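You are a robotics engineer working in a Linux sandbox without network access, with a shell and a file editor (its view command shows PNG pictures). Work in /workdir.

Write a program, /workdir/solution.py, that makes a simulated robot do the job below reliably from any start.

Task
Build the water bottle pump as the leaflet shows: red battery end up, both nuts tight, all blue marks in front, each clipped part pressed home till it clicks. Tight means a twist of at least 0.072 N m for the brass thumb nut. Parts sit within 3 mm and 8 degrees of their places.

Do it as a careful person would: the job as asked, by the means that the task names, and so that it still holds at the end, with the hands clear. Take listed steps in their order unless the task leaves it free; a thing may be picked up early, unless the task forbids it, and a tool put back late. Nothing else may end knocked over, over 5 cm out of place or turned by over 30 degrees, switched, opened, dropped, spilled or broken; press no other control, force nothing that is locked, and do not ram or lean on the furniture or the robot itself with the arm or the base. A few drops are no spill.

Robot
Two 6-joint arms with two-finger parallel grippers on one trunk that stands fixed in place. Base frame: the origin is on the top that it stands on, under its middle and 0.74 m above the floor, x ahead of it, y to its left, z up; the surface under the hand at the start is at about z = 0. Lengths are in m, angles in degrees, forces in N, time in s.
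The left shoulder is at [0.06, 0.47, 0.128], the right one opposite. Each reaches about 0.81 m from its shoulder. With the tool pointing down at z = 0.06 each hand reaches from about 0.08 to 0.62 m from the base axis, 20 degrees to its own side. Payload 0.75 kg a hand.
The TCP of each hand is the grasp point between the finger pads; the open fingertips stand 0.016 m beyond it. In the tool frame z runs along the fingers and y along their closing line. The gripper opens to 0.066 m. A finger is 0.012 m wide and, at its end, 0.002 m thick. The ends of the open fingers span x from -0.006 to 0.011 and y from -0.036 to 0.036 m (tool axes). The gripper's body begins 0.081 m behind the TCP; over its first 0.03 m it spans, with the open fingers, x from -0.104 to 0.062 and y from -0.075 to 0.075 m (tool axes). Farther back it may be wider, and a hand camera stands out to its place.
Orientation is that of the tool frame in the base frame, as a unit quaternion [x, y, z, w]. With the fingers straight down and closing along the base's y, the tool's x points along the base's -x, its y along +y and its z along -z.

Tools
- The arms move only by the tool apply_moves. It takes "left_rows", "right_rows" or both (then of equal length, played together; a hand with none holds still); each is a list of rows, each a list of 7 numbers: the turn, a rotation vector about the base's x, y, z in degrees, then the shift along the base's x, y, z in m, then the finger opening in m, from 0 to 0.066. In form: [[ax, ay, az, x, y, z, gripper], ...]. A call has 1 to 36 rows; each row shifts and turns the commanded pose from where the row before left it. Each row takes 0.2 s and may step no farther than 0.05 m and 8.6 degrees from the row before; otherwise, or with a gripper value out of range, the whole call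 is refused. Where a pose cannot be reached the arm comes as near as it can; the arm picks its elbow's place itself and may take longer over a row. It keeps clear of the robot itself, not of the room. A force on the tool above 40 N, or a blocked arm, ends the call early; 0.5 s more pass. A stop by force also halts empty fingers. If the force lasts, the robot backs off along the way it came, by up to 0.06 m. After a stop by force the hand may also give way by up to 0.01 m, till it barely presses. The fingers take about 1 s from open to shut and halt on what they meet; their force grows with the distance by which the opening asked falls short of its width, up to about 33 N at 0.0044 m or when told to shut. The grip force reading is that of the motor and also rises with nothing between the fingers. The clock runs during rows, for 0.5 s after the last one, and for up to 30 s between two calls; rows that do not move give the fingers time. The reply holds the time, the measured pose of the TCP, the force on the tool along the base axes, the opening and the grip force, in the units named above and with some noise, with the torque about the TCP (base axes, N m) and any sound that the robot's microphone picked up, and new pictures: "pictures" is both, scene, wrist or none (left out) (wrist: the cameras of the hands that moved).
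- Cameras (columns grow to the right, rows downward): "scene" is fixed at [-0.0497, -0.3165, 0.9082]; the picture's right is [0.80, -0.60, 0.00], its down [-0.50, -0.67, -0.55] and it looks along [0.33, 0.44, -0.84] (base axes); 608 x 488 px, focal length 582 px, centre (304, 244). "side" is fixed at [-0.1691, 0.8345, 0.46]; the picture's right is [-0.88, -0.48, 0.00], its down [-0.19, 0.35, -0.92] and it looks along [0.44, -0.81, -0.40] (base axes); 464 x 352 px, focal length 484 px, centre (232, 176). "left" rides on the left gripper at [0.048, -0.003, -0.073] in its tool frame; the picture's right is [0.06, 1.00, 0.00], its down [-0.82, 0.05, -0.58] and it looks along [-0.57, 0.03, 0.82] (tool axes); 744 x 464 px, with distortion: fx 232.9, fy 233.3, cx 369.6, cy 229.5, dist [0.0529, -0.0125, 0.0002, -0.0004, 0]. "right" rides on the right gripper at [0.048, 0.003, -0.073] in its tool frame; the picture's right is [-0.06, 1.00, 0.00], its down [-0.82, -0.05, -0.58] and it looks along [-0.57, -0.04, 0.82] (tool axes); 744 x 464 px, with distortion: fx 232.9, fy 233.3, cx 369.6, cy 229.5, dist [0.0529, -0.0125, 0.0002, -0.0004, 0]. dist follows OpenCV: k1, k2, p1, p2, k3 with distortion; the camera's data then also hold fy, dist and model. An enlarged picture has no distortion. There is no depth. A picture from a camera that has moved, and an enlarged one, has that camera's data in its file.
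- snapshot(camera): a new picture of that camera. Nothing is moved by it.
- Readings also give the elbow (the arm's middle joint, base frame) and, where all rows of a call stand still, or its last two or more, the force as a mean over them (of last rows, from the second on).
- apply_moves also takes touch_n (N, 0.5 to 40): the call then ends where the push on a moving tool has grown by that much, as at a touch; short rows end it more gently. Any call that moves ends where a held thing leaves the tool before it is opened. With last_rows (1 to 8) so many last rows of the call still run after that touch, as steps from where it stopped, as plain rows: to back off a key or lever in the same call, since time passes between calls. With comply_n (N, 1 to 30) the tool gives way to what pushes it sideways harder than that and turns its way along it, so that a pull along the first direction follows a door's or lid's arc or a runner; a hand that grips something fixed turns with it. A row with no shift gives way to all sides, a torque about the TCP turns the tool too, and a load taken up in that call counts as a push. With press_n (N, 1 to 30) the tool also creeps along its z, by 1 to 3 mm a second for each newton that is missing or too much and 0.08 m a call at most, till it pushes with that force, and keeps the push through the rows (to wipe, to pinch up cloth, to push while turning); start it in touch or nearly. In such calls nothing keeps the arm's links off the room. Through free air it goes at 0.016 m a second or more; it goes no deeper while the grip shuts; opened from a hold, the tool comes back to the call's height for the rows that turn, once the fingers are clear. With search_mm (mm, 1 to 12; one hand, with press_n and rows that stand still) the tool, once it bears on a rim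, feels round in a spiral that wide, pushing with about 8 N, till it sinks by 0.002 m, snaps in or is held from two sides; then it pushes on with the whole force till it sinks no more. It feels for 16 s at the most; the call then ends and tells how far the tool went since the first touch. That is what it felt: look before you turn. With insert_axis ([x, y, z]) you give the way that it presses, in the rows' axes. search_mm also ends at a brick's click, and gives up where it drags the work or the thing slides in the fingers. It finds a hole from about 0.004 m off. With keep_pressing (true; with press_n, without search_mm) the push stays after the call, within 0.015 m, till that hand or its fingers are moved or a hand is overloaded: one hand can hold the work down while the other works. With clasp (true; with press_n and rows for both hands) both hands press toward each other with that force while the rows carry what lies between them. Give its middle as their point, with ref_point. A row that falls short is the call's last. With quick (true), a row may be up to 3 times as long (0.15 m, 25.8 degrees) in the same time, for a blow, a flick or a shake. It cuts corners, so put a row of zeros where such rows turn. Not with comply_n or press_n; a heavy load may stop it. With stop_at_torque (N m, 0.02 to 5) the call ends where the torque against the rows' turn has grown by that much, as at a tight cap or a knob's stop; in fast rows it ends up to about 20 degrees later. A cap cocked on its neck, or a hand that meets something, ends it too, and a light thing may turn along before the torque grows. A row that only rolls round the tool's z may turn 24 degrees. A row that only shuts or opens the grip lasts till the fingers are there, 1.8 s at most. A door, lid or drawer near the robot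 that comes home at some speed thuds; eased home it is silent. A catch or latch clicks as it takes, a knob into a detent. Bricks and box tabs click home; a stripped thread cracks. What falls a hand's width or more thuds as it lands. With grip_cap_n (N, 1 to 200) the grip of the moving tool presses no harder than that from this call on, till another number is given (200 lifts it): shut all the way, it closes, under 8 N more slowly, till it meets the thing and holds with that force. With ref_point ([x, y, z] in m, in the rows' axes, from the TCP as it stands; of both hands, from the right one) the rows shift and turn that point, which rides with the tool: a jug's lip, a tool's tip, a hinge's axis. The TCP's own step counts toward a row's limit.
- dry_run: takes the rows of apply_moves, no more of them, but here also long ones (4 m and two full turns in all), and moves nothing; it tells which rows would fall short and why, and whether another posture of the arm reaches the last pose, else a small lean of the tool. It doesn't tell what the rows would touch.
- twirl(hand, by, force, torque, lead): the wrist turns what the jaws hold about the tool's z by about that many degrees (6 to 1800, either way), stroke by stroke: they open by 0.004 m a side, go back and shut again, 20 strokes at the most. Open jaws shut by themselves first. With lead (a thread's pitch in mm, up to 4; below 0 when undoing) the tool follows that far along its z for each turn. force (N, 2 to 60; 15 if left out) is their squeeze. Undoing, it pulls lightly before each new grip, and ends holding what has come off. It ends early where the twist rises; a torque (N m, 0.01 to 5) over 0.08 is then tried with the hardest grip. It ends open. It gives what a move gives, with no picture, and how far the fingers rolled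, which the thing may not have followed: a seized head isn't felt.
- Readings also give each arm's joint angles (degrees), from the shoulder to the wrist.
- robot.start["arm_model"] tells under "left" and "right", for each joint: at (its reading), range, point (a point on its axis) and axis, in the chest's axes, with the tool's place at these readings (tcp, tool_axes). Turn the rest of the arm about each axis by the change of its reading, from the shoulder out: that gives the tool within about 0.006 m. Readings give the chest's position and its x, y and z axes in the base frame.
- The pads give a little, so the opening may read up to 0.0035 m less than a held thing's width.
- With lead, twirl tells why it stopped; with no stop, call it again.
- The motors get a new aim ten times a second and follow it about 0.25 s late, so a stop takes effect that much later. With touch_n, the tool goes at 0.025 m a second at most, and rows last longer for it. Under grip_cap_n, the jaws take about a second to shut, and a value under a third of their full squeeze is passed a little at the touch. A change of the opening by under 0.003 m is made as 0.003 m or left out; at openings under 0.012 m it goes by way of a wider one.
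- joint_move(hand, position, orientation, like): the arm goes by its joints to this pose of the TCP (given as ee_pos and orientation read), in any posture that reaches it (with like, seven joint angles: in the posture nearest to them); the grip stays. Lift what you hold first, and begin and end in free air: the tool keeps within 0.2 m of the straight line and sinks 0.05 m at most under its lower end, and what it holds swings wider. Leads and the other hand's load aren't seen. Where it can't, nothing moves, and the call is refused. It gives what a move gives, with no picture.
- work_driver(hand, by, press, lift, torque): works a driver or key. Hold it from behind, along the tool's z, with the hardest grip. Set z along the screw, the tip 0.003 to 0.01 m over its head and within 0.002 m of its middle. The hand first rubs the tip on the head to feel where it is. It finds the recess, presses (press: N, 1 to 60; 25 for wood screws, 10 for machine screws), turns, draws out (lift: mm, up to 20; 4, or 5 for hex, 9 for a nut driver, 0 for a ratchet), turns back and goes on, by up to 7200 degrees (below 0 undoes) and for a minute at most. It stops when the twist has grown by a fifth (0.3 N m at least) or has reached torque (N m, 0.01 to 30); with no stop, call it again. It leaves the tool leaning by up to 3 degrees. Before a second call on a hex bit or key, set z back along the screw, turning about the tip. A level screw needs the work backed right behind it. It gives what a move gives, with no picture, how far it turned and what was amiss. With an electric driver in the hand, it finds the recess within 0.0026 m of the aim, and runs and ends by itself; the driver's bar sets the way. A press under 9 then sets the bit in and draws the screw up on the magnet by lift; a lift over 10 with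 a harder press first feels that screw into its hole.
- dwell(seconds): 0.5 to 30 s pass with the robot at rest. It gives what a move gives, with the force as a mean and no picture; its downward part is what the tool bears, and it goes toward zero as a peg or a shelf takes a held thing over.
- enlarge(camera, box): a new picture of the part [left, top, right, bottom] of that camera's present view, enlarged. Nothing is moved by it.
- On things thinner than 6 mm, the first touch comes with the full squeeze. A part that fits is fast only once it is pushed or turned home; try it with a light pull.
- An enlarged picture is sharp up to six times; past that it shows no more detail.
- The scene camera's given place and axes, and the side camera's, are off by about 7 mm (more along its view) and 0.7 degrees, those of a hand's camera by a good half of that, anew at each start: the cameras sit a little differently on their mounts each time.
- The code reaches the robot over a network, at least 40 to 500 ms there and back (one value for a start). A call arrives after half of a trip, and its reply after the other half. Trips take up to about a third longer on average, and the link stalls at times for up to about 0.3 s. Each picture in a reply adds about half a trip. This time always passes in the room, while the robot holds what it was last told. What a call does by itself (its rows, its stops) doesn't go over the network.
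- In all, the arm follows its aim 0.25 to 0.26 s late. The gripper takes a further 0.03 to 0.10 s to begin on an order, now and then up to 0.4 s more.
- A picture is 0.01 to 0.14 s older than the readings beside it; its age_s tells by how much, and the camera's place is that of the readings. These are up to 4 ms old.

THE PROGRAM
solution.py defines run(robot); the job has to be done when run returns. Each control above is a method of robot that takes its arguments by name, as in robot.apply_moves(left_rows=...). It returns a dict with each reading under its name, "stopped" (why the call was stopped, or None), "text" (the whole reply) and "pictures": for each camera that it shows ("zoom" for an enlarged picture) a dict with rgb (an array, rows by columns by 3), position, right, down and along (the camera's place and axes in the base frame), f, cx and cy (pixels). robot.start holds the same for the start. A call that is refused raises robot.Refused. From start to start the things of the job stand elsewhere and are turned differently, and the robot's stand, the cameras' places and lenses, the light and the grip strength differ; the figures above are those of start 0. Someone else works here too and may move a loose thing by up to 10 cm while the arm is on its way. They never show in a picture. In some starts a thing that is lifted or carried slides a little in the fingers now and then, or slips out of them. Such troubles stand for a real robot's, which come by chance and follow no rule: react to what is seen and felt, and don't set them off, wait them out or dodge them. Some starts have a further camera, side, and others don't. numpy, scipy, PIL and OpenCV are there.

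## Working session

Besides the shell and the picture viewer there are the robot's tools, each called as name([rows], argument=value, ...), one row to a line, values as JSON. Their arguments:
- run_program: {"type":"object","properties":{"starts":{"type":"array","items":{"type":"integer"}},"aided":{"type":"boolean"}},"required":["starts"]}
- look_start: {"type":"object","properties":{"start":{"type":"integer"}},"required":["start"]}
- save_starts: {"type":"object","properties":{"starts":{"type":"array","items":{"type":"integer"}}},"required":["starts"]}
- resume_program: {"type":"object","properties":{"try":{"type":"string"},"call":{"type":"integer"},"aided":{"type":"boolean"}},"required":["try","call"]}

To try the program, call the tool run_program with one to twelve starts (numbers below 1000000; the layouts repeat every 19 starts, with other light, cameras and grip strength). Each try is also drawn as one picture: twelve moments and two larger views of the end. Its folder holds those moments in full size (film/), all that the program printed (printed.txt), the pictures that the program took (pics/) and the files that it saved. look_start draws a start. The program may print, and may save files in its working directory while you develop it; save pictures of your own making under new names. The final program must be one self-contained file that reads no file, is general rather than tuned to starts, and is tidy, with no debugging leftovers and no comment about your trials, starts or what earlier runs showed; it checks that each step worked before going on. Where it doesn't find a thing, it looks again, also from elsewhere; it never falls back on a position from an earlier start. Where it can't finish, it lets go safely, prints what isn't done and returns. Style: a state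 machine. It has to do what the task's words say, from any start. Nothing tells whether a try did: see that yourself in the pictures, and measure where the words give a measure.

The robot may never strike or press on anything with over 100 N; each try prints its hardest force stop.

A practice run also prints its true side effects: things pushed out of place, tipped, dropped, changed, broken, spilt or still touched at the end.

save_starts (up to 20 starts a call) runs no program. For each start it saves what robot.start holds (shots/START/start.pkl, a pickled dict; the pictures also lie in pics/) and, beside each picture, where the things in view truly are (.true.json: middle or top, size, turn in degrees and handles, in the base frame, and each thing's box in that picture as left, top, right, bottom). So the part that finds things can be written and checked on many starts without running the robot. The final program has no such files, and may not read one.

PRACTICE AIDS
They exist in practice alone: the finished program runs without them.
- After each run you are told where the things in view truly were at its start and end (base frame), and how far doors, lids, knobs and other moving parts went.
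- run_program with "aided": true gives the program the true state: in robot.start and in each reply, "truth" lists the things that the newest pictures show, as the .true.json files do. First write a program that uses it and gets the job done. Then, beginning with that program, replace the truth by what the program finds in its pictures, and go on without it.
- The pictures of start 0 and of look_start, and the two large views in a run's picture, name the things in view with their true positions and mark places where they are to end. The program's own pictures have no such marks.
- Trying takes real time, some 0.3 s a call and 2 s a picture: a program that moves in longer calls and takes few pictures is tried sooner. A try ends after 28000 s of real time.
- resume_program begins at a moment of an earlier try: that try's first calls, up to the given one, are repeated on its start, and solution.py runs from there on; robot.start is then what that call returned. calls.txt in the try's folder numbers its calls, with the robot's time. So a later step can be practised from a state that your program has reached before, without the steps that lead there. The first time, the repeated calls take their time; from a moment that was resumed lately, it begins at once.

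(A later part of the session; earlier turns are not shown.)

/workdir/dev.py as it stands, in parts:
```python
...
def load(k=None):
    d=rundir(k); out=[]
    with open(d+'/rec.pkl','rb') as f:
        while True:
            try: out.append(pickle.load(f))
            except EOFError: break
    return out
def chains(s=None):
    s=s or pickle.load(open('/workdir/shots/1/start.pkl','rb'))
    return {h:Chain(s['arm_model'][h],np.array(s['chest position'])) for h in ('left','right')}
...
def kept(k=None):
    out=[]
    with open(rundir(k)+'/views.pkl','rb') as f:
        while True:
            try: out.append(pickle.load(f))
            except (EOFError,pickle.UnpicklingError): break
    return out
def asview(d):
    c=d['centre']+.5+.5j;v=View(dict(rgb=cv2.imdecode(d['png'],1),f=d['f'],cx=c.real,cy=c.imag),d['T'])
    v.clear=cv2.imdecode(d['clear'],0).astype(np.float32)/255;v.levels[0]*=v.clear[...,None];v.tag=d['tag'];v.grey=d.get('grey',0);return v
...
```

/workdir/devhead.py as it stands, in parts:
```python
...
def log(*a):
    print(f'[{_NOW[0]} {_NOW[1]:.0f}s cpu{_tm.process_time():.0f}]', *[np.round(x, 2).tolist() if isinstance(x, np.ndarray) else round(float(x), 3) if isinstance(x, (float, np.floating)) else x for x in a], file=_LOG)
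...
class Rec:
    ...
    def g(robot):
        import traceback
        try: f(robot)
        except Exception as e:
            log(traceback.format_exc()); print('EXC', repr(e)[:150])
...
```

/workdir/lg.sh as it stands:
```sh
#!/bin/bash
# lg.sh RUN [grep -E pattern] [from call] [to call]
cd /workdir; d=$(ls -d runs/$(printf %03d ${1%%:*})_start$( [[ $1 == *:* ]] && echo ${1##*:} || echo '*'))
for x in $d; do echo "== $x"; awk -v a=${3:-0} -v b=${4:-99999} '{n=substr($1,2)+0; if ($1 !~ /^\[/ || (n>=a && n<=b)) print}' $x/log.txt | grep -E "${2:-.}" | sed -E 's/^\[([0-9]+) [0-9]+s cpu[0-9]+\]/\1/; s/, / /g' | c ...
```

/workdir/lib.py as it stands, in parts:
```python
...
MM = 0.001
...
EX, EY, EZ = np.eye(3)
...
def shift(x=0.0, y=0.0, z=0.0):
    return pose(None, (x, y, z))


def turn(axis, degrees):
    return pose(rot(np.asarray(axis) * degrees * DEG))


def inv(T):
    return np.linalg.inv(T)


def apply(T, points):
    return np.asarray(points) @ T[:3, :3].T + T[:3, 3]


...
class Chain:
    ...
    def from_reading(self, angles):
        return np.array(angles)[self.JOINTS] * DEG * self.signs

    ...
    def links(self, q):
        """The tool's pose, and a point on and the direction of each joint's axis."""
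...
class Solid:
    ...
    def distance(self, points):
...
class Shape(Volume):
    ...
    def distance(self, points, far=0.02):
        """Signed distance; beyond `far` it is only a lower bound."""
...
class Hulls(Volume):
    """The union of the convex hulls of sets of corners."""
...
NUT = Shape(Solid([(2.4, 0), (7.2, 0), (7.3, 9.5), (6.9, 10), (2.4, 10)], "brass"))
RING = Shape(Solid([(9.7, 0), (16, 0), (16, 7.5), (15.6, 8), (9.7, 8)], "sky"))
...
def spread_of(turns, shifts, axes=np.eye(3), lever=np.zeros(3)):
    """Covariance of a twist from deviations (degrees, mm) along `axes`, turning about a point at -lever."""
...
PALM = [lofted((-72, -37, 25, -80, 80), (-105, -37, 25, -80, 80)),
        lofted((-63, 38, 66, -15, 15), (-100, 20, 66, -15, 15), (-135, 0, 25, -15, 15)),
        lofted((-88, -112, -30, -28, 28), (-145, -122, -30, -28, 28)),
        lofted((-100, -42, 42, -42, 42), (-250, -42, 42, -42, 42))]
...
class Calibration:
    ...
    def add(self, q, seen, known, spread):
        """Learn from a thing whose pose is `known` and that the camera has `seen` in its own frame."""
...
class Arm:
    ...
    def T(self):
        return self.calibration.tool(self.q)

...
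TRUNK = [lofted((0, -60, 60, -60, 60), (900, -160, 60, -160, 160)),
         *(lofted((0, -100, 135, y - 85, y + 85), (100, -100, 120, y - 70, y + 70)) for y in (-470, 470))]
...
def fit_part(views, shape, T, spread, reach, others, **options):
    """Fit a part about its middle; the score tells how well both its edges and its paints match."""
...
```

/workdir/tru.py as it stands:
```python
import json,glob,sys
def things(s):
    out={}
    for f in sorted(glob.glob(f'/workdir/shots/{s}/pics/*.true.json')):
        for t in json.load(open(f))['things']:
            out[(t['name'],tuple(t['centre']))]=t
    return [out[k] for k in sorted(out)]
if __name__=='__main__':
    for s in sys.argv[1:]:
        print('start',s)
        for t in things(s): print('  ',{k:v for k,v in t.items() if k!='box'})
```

View /workdir/v/a.png

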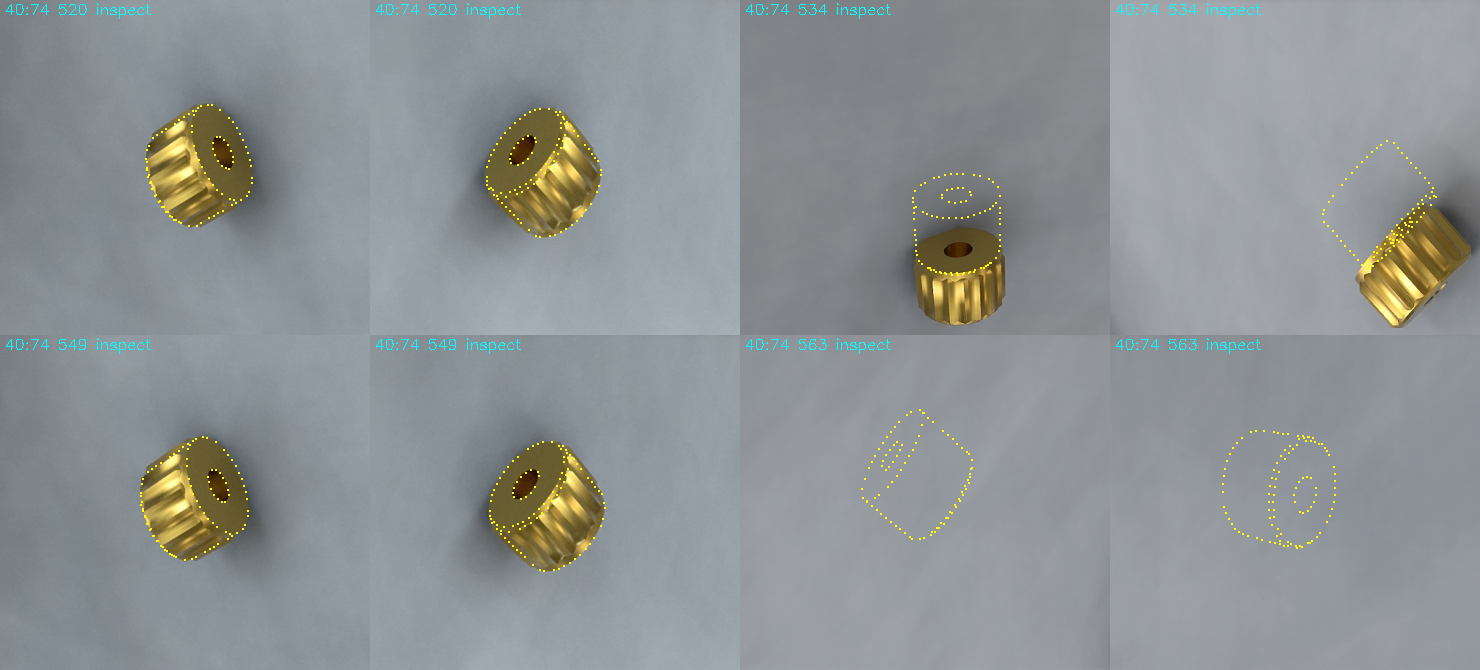

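```bash
cd /workdir; export OMP_NUM_THREADS=1 OPENBLAS_NUM_THREADS=1; ls -la runs/040*/views.pkl | awk '{print $5,$9}'; cat > t19.py <<'EOF'
from dev import *
K=[]
for d in sorted(glob.glob('runs/040_*')):
    if os.path.exists(d+'/views.pkl'):
        K+=[dict(k,run=d[5:]) for k in kept(d) if k['tag'][0]=='inspect' and k['tag'][1] in('nut','ring')]
pickle.dump([k for k in K if k['tag'][1]=='nut'],open('v/nuts.pkl','wb'));pickle.dump([k for k in K if k['tag'][1]=='ring'],open('v/rings.pkl','wb'))
EOF
python3 t19.py; ls -la v/nuts.pkl v/rings.pkl; cat > t20.py <<'EOF'
from dev import *
for f,S in (('nuts',NUT),('rings',RING)):
  flip=shift(*S.middle)@turn(EX,180)@shift(*-S.middle)
  for k in pickle.load(open(f'v/{f}.pkl','rb')):
    views=[asview(v) for v in k['views']];T=k['tag'][2]
    a,b=[fit_part(views,S,X,spread_of(2,1),0,[]) for X in (T,T@flip)]
    if a.score>.3: print('%s@%d %s %.2f/%.2f'%(k['run'][9:],k['call'],'L' if T[2,2]<.5 else '',a.score,b.score),end='; ')
  print()
EOF
python3 t20.py
```

```text
102624280 runs/040_start57/views.pkl
39521858 runs/040_start58/views.pkl
93996768 runs/040_start59/views.pkl
104821533 runs/040_start62/views.pkl
110334316 runs/040_start64/views.pkl
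101003788 runs/040_start67/views.pkl
94867493 runs/040_start70/views.pkl
96147491 runs/040_start72/views.pkl
61737235 runs/040_start74/views.pkl
86940694 runs/040_start79/views.pkl
87674797 runs/040_start80/views.pkl
91835189 runs/040_start85/views.pkl
-rw-r--r-- 1 agent agent 23466167 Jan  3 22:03 v/nuts.pkl
-rw-r--r-- 1 agent agent 10813690 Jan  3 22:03 v/rings.pkl
57@424  0.64/0.63; 57@518  0.64/0.63; 59@449  0.74/0.72; 59@539  0.72/0.70; 59@567  0.65/0.61; 62@403  0.75/0.67; 62@429  0.66/0.67; 62@516  0.71/0.67; 64@420  0.69/0.66; 64@513  0.75/0.70; 67@435  0.72/0.68; 67@462  0.72/0.64; 67@544  0.71/0.67; 70@392  0.71/0.69; 70@418  0.61/0.60; 70@506  0.78/0.72; 72@387  0.67/0.65; 72@476  0.70/0.65; 74@492  0.77/0.71; 74@520 L 0.81/0.70; 74@549 L 0.80/0.69; 79@405  0.78/0.73; 79@495  0.73/0.67; 80@400  0.79/0.71; 80@428  0.68/0.67; 80@516  0.79/0.72; 85@446  0.62/0.63; 85@528  0.75/0.70; 
57@831  0.73/0.72; 57@857  0.76/0.75; 59@862  0.85/0.79; 59@891  0.59/0.57; 62@836  0.87/0.81; 64@818  0.75/0.76; 64@843  0.79/0.80; 67@845  0.85/0.84; 70@795  0.79/0.76; 70@823  0.74/0.72; 72@791  0.86/0.82; 79@831  0.76/0.74; 80@856  0.87/0.86; 85@854  0.85/0.82; 
```

```bash
cd /workdir; for d in runs/03[2-7]_* runs/040_*; do [ -f $d/log.txt ] && awk -v d=${d#runs/} '/STATE/{p=$6} /TROUBLE.*(left the tool|slipped)/{printf "%s %s %s row%s", d, $1, p, $8; w=1} w&&/inspect|RESULT/&&$6>0.4{s=$0; sub(/.*\[/,"[",s); print " ->",$4,$6,s; w=0} END{if(w)print " -> lost"}' $d/log.txt; done; ls -d runs/03[2-7]_* runs/040_* | wc -l; python3 - <<'EOF'
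from tru import things
import collections
D=collections.defaultdict(list)
for s in range(19):
    for t in things(s): D[t['name']].append(int(t.get('tilt',0)))
for k,v in D.items():
    if max(v)>5: print(k,sorted(v))
EOF
```

```text
032_start46 [231 motor row12 -> inspect 0.617 [-1.0, 0.0, 0.0]
033_start47 [548 nut row21 -> lost
040_start74 [227 motor row4 -> inspect 0.65 [-1.0, 0.0, 0.0]
040_start74 [247 motor row10 -> inspect 0.694 [-1.0, 0.0, -0.0]
040_start74 [273 motor row14 -> inspect 0.621 [-1.0, -0.0, 0.0]
040_start74 [504 nut row6 -> inspect 0.814 [-1.0, 0.0, -0.0]
51
black pump shell [0, 90, 90, 90, 90, 90, 90, 90, 90, 90, 90, 90, 90, 90, 90, 90, 90, 90, 90]
blue lamp ring [0, 0, 0, 0, 0, 0, 0, 0, 0, 0, 0, 0, 0, 0, 18, 20, 23, 29, 36]
grey pump lid [0, 0, 0, 0, 0, 0, 0, 0, 0, 0, 0, 0, 0, 0, 0, 0, 0, 0, 12]
pump head [0, 0, 0, 0, 0, 0, 0, 0, 0, 0, 0, 0, 0, 26, 28, 90, 90, 180, 180]
pump motor [90, 90, 90, 90, 90, 90, 90, 90, 90, 90, 90, 90, 90, 90, 90, 90, 90, 90, 90]
silver key [0, 0, 0, 0, 0, 0, 0, 0, 0, 0, 0, 0, 0, 0, 0, 0, 0, 32, 32]
steel spout [1, 75, 77, 90, 90, 90, 90, 93, 94, 96, 99, 99, 100, 100, 101, 101, 101, 101, 102]
```

```bash
cd /workdir; W=140 ./lg.sh 33:47 '.' 540 570 | grep -vE 'approach|sink|> dwell' | head -14; grep -c . runs/035_start47/log.txt; tail -3 runs/035_start47/log.txt | cut -c1-120; echo; grep -hE " (hold|gauge) " runs/037_*/log.txt runs/040_*/log.txt | python3 -c "
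import sys,re,collections,numpy as np
D=collections.defaultdict(list)
for l in sys.stdin:
    p=l.split()[4];v=np.array(eval(re.findall(r'\[[^\]]*\]',l)[-1]))
    if 'gauge' in l and (np.abs(v[:3]).max()>4 or np.abs(v[3:]).max()>3): D[p].append('%.0f°%.0fmm'%(np.abs(v[:3]).max(),np.abs(v[3:]).max()))
for k,v in D.items(): print(k,*v)"
```

```text
== runs/033_start47
543 gauge nut [1.0 0.93 0.83] 0.473 98 [-0.16 3.76 -0.0 -0.54 -0.06 1.19] 12.5
543 pump 0.094 710 [-0.0 -0.02 0.1 3.08 -0.13 -0.05] [0.0 0.0 0.56 0.15 -0.61 0.14]
543 TROUBLE the pump is not where it should be
543 STATE recovering nut 
546 hold nut [1.0 0.99 0.86] 0.493 74 [0.1 -1.34 -0.02 0.02 0.14 -0.19] 12.5
546 STATE giving_up nut 
548    > apply_moves {} stopped in row 21 (left hand): the held thing left the tool; the commanded pose is now the measured one ["left joint
548 TROUBLE stopped in row 21 (left hand): the held thing left the tool; the commanded pose is now the measured one
548 STATE recovering nut 
550 STATE giving_up nut 
550 STATE finishing nut 
551    > joint_move {'hand': 'left'} None []
48
[518 1031s cpu2]   tighten -0.829 0.26 0.06 12.5
[518 1031s cpu2]   stroke -0.829 [0.09, 1.41, 0.53] [-0.8, 0.7, 3.4] [-0.01, 0.0, 0.26] 12.5 
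[520 1034s cpu2] STATE <lambda> nut 

spout 1°7mm 5°1mm 6°1mm 4°3mm
ring 0°4mm 0°3mm 1°4mm
```

```bash
cd /workdir; export OMP_NUM_THREADS=1 OPENBLAS_NUM_THREADS=1; W=160 ./lg.sh 40:59 'plan|TROUBLE|shove' 215 270; python3 - <<'EOF'
from dev import *
for r in ('40:59','40:74','37:82'):
  R=load(r)
  for i,(n,kw,x) in enumerate(R):
    if 'out of reach' in x['text']:
        h='left' if 'left_rows' in kw else 'right'
        print(r,i,len(kw[h+'_rows']),x[h+'_joint angles'],x[h+'_ee_pos'],[l[55:200] for l in x['text'].splitlines() if 'reach' in l])
import re
sh=[]
for f in glob.glob('runs/040_*/log.txt')+glob.glob('runs/037_*/log.txt'):
    L=open(f).read().splitlines()
    for i,l in enumerate(L):
        if ' identified ' in l:
            p=l.split()[-1];m=next(x for x in L[i::-1] if ' identify '+p in x).split()
            if float(m[7])<.45: sh.append((float(m[7]),p,float(m[5]),f[5:16],m[0]))
print(sorted(sh))
EOF
W=160 ./lg.sh 40:64 '.' 708 716
```

```text
== runs/040_start59
221 plan motor 4.73 l(22,41 t30@40 x@130 p90 c0.55 o2.5) l(22,12 t0@-170 x@-20 p90 c0.55 o7.0) l(22,12 t45@-20 x@-20 p45 c0.0 o7.0) l(34,10 t45@-88 x@92 p45 c0.
228 TROUBLE the left arm has fallen short
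236 plan motor 6.532 l(23,41 t30@40 x@130 p90 c0.55 o2.5) l(22,12 t0@-170 x@-20 p90 c0.55 o7.0) l(22,12 t45@-20 x@-20 p45 c0.0 o7.0) l(34,10 t45@-88 x@92 p45 c0
243 TROUBLE the left arm has fallen short
251 plan motor 8.339 l(22,41 t30@41 x@131 p90 c0.55 o2.5) l(22,12 t0@-170 x@-20 p90 c0.55 o7.0) l(22,12 t45@-20 x@-20 p45 c0.0 o7.0) l(34,10 t45@-88 x@92 p45 c0
258 TROUBLE the left arm has fallen short
266 plan motor 4.614 l(23,42 t45@136 x@-55 p45 c0.0 o2.5) l(34,10 t45@-88 x@-88 p45 c0.0 o3.0)
40:59 228 3 [46.8, -18.3, 0.0, 158.2, -37.6, 48.7, 28.0] [0.2289, 0.424, 0.0245] ["n: row 2 (row 2: the arm would meet the robot's body; short by 0.003 m and 0.0 degrees)"]
40:59 243 2 [46.5, -17.7, 0.0, 158.2, -37.8, 48.6, 28.1] [0.2294, 0.4249, 0.0234] ["n: row 1 (row 1: the arm would meet the robot's body; short by 0.005 m and 0.0 degrees)"]
40:59 258 3 [46.4, -18.8, 0.0, 158.5, -37.8, 48.3, 27.6] [0.2297, 0.4245, 0.025] ["n: row 2 (row 2: the arm would meet the robot's body; short by 0.003 m and 0.0 degrees)"]
40:74 535 11 [72.7, 64.2, 0.0, 15.1, -18.4, 121.6, 45.5] [0.2651, 0.0083, 0.0823] ['an: row 1 (row 1: the arm is stretched; short by 0.01 m and 2.0 degrees)']
37:82 166 3 [95.4, 7.6, 0.0, 143.9, -27.0, 74.1, 162.3] [0.1361, 0.3446, 0.0241] ["n: row 2 (row 2: the arm would meet the robot's body; short by 0.003 m and 0.0 degrees)"]
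[(0.0, 'ring', 0.717, '040_start64', '[79'), (0.0, 'ring', 0.814, '040_start85', '[76'), (0.0, 'ring', 0.819, '040_start59', '[86'), (0.0, 'ring', 0.827, '040_start57', '[78'), (0.0, 'ring', 0.829, '040_start70', '[79'), (0.0, 'ring', 0.829, '040_start74', '[77'), (0.0, 'ring', 0.834, '037_start55', '[76'), (0.0, 'ring', 0.838, '037_start65', '[85'), (0.0, 'ring', 0.838, '040_start79', '[79'), (0.0, 'ring', 0.847, '037_start51', '[79'), (0.0, 'ring', 0.848, '040_start80', '[77'), (0.0, 'ring', 0.86, '037_start66', '[77'), (0.0, 'ring', 0.861, '037_start61', '[77'), (0.001, 'spacer', 0.669, '040_start58', '[356'), (0.307, 'spout', 0.478, '037_start66', '[860'), (0.342, 'key', 0.67, '040_start70', '[79'), (0.388, 'nut', 0.459, '040_start74', '[574'), (0.402, 'spout', 0.627, '037_start51', '[79'), (0.403, 'key', 0.684, '037_start51', '[79'), (0.41, 'nut', 0.45, '040_start74', '[565')]
== runs/040_start64
709 inspect lid 0.595 [0.6 0.6 0.6] [-0.07 -0.16 0.56] [0.0 -0.0 1.0]
709 STATE taking lid 
709 plan lid 0.436 l(31,-5 t0@-55 x@90 p0 c0.0 o4.5) l(34,8 t0@0 x@89 p0 c0.0 o3.0)
712   approach 24.0 [-0.83 1.25 -6.59] [0.66 0.15 -0.01] [6.7 -11.0 -0.2]
713 last look lid 0.659 449 [-0.04 0.1 -0.06 0.28 0.07 0.23]
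714   approach 15.0 [-1.22 0.9 -2.83] [0.7 0.05 -0.15] [5.0 -11.6 0.5]
715   approach 9.0 [0.27 -1.47 8.16] [-0.19 -0.35 -0.23] [-2.8 5.4 -1.7]
715 TROUBLE the left hand has met something
715 STATE recovering lid 
716    > dwell {'seconds': 0.5} None []
```

```bash
cd /workdir; export OMP_NUM_THREADS=1 OPENBLAS_NUM_THREADS=1; python3 - <<'EOF'
from dev import *
ch=chains();H=Hulls(*PALM);out=[]
for d in sorted(glob.glob('runs/0[34]*')):
    if not os.path.exists(d+'/rec.pkl'): continue
    for i,(n,kw,x) in enumerate(load(d)):
        for h in ch:
            if h+'_rows' in kw and x[h+'_joint angles'][3]>130:
                q=ch[h].from_reading(x[h+'_joint angles']);T,P,_=ch[h].links(q)
                ax=np.linspace(P[0],P[2],12);g=H.distance(apply(inv(T),ax))
                st=Hulls(*TRUNK).distance(apply(T,H.points)).min()
                out.append((g.min()/MM,g.argmin(),st/MM,"robot's body" in x['text'],d[5:],i,apply(inv(T),ax)[g.argmin()]/MM))
out.sort(key=lambda o:o[0]);seen=set()
for o in out:
    if o[3] or (o[4] not in seen and len(seen)<8): print('%.0f %d st%.0f'%o[:3],*o[3:])
    if not o[3]: seen.add(o[4])
EOF
```

```text
47 3 st48 False 032_start34 222 [  86.49   83.92 -296.62]
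47 3 st49 False 040_start72 219 [  88.33   82.44 -297.44]
48 3 st51 False 037_start53 231 [  89.96   83.22 -297.71]
53 2 st58 False 037_start82 171 [-152.34   79.64  -35.26]
58 0 st36 False 033_start54 153 [123.65  20.31 -71.24]
61 0 st35 False 033_start63 162 [127.49  12.13 -66.89]
62 0 st32 False 032_start35 155 [128.3   18.07 -74.81]
64 3 st34 False 040_start57 890 [   5.85  105.56 -291.87]
68 1 st54 True 032_start35 159 [ 56.68 148.29 -10.93]
69 0 st26 True 037_start82 166 [-106.16  141.07  -32.3 ]
70 1 st53 True 032_start35 160 [ 56.63 149.66 -13.79]
86 0 st17 True 040_start59 258 [ 152.25  -34.8  -130.45]
88 0 st17 True 040_start59 228 [ 153.63  -33.54 -129.13]
88 0 st17 True 040_start59 243 [ 153.81  -33.73 -129.6 ]
88 0 st17 True 033_start40 219 [ 154.22  -35.27 -128.77]
```

```bash
cd /workdir && wc -l src/*.py && cat src/k_job.py
```

```text
   153 src/a_geom.py
   219 src/b_shapes.py
    47 src/c_parts.py
   119 src/c_tkinds.py
   284 src/d_vision.py
   293 src/e_arm.py
   201 src/f_cell.py
   287 src/g_find.py
   249 src/h_plan.py
   141 src/i_handle.py
   183 src/j_fit.py
   167 src/k_job.py
  2343 total


# ---------------------------------------------------------------------------
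# The job as a state machine: each state does its work and returns the next state
# ---------------------------------------------------------------------------

class Job(Fitter):
    PATIENCE = 8

    def __init__(self, robot):
        super().__init__(robot)
        self.setbacks, self.trouble, self.last_seen = 0, None, None

    @property
    def part(self):
        """The part that the leaflet asks for next."""
        return next((part for part in self.parts if not part.fitted), None)

    @property
    def holder(self):
        return next((arm for arm in self.arms if arm.part), None)

    def planner(self):
        return Planner(self, self.part, self.seat(self.part))

    def getting_ready(self):
        picture = self.robot.snapshot(camera="scene")["pictures"]["scene"]
        T = board_guesses(View(picture, camera_pose(picture)))[0].T
        self.lay_out(pose(rot(EZ * rotvec(T)[2]), [*T[:2, 3], BOARD_TOP]))
        for arm in self.arms[::-1]:
            self.park(self.other(arm))
            self.calibrate(arm)
        return self.surveying

    def surveying(self):
        self.survey()
        self.last_seen = self.frame[:3, 3]
        return self.locating

    def locating(self):
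        if self.part.T is None:
            self.search(self.part, self.last_seen)
        self.inspect(self.part)
        return self.taking

    def taking(self):
        if shove := self.planner().shove():
            self.shove(self.part, *shove)
            self.setbacks += 0.5
            return self.locating
        if not (touches := self.planner().plan()):
            self.fence(CLOSE_CLUTTER)
            raise Trouble(f"there is no way to bring the {self.part.name} to its seat")
        self.take(self.part, touches[0])
        return self.carrying

    def carrying(self):
        planner = self.planner()
        touch, *later = planner.plan()[1:] or [planner.laying(self.holder)]
        if touch.at_seat:
            self.insert(touch)
            return self.releasing
        self.setbacks += 0.5
        if touch.in_air:
            self.hand_over(touch, later[0])
            return self.carrying
        self.put_down(touch)
        return self.locating

    def releasing(self):
        arm, part = self.holder, self.part
        if part.kind.pushes:
            self.press(arm, arm.T, FIRM_PUSHES if part.name == "spout" else GRIP_PUSHES)
        self.let_go(arm)
        part.secured = bool(part.kind.pushes) and arm.clicked
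        return self.checking

    def checking(self):
        """A part that stays silent under three firm pushes is left as it sits, and reported."""
        part = self.part
        if not self.examine(part) and not part.secured:
            self.setbacks += 1
            return self.locating
        if part.name == "nut":
            return self.screwing
        if not part.kind.pushes or part.secured or part.pushed == 3:
            return self.going_on
        part.pushed += 1
        return self.squaring if part.name == "spout" else self.clipping

    def screwing(self):
        self.part.secured = self.screw_down(self.part)
        if not self.part.secured:
            raise Trouble("the nut does not get tight")
        return self.going_on

    def clipping(self):
        self.part.secured = self.push_home(self.part)
        return self.going_on if self.part.secured else self.checking

    def squaring(self):
        self.square_up(self.part)
        return self.releasing

    def going_on(self):
        part = self.part
        part.T, part.fitted = self.seat(part), True
        self.setbacks, self.doubted, self.last_seen = 0, [], self.frame[:3, 3]
        for arm in self.arms:
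            arm.snags = []
        self.fence(CLUTTER)
        return self.locating if self.part else self.finishing

    def finishing(self):
        for arm in self.arms:
            self.park(arm)

    def recovering(self):
        """Get the hands clear, see whether they still hold what they should, and go on from there."""
        if self.last_seen is None:
            return self.getting_ready
        for arm in sorted(self.arms, key=lambda arm: bool(arm.part)):
            arm.snags += [arm.calibration.tool(arm.goal)] * (3 if arm.astray else 1)
            arm.wait(1.2 if arm.part else 0.5)
            if arm.part and arm.width < 0.5 * MM:
                self.last_seen, arm.part.T, arm.part = arm.load.middle, None, None
            if not arm.part and arm.opening == 0 and arm.width > 0.5 * MM:
                self.let_go(arm)
            if self.obstacles(arm=arm).arm_gap(arm, arm.q) < 8 * MM:
                arm.trim *= 0
                arm.relax()
                self.back_off(arm, EZ if arm.part else -arm.T[:3, 2], 0.02)
        if self.holder:
            self.measure_hold(self.holder)
            return self.carrying
        if not self.part:
            return self.finishing
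        place = self.last_seen if self.part.T is None else self.part.middle
        over_seat = norm((place - self.seat(self.part)[:3, 3])[:2]) < 0.045 and place[2] > 0.05
        return self.checking if over_seat else self.locating

    def giving_up(self):
        """Lay down what is held and take the hands away."""
        while arm := self.holder:
            self.put_down(self.planner().laying(arm))
        return self.finishing

    def work(self, state):
        while state and self.setbacks < self.PATIENCE + 4:
            try:
                trace("STATE", state.__name__, self.part and self.part.name, checkpoint(self, state.__name__))
                state = state()
                if self.setbacks >= self.PATIENCE and state not in (None, self.going_on, self.finishing):
                    state = self.giving_up
            except (Trouble, self.robot.Refused, np.linalg.LinAlgError) as trouble:
                trace("TROUBLE", trouble)
                self.setbacks, self.trouble, state = self.setbacks + 1, trouble, self.recovering
        for part in self.parts:
            if part.fitted and part.kind.pushes and not part.secured:
                print(f"The {part.name} was not heard to click.")
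        if self.part:
            print(f"Not finished ({self.trouble}). Not fitted:", ", ".join(part.name for part in self.parts if not part.fitted))


def run(robot):
    job = Job(robot)
    job.work(job.getting_ready)
```

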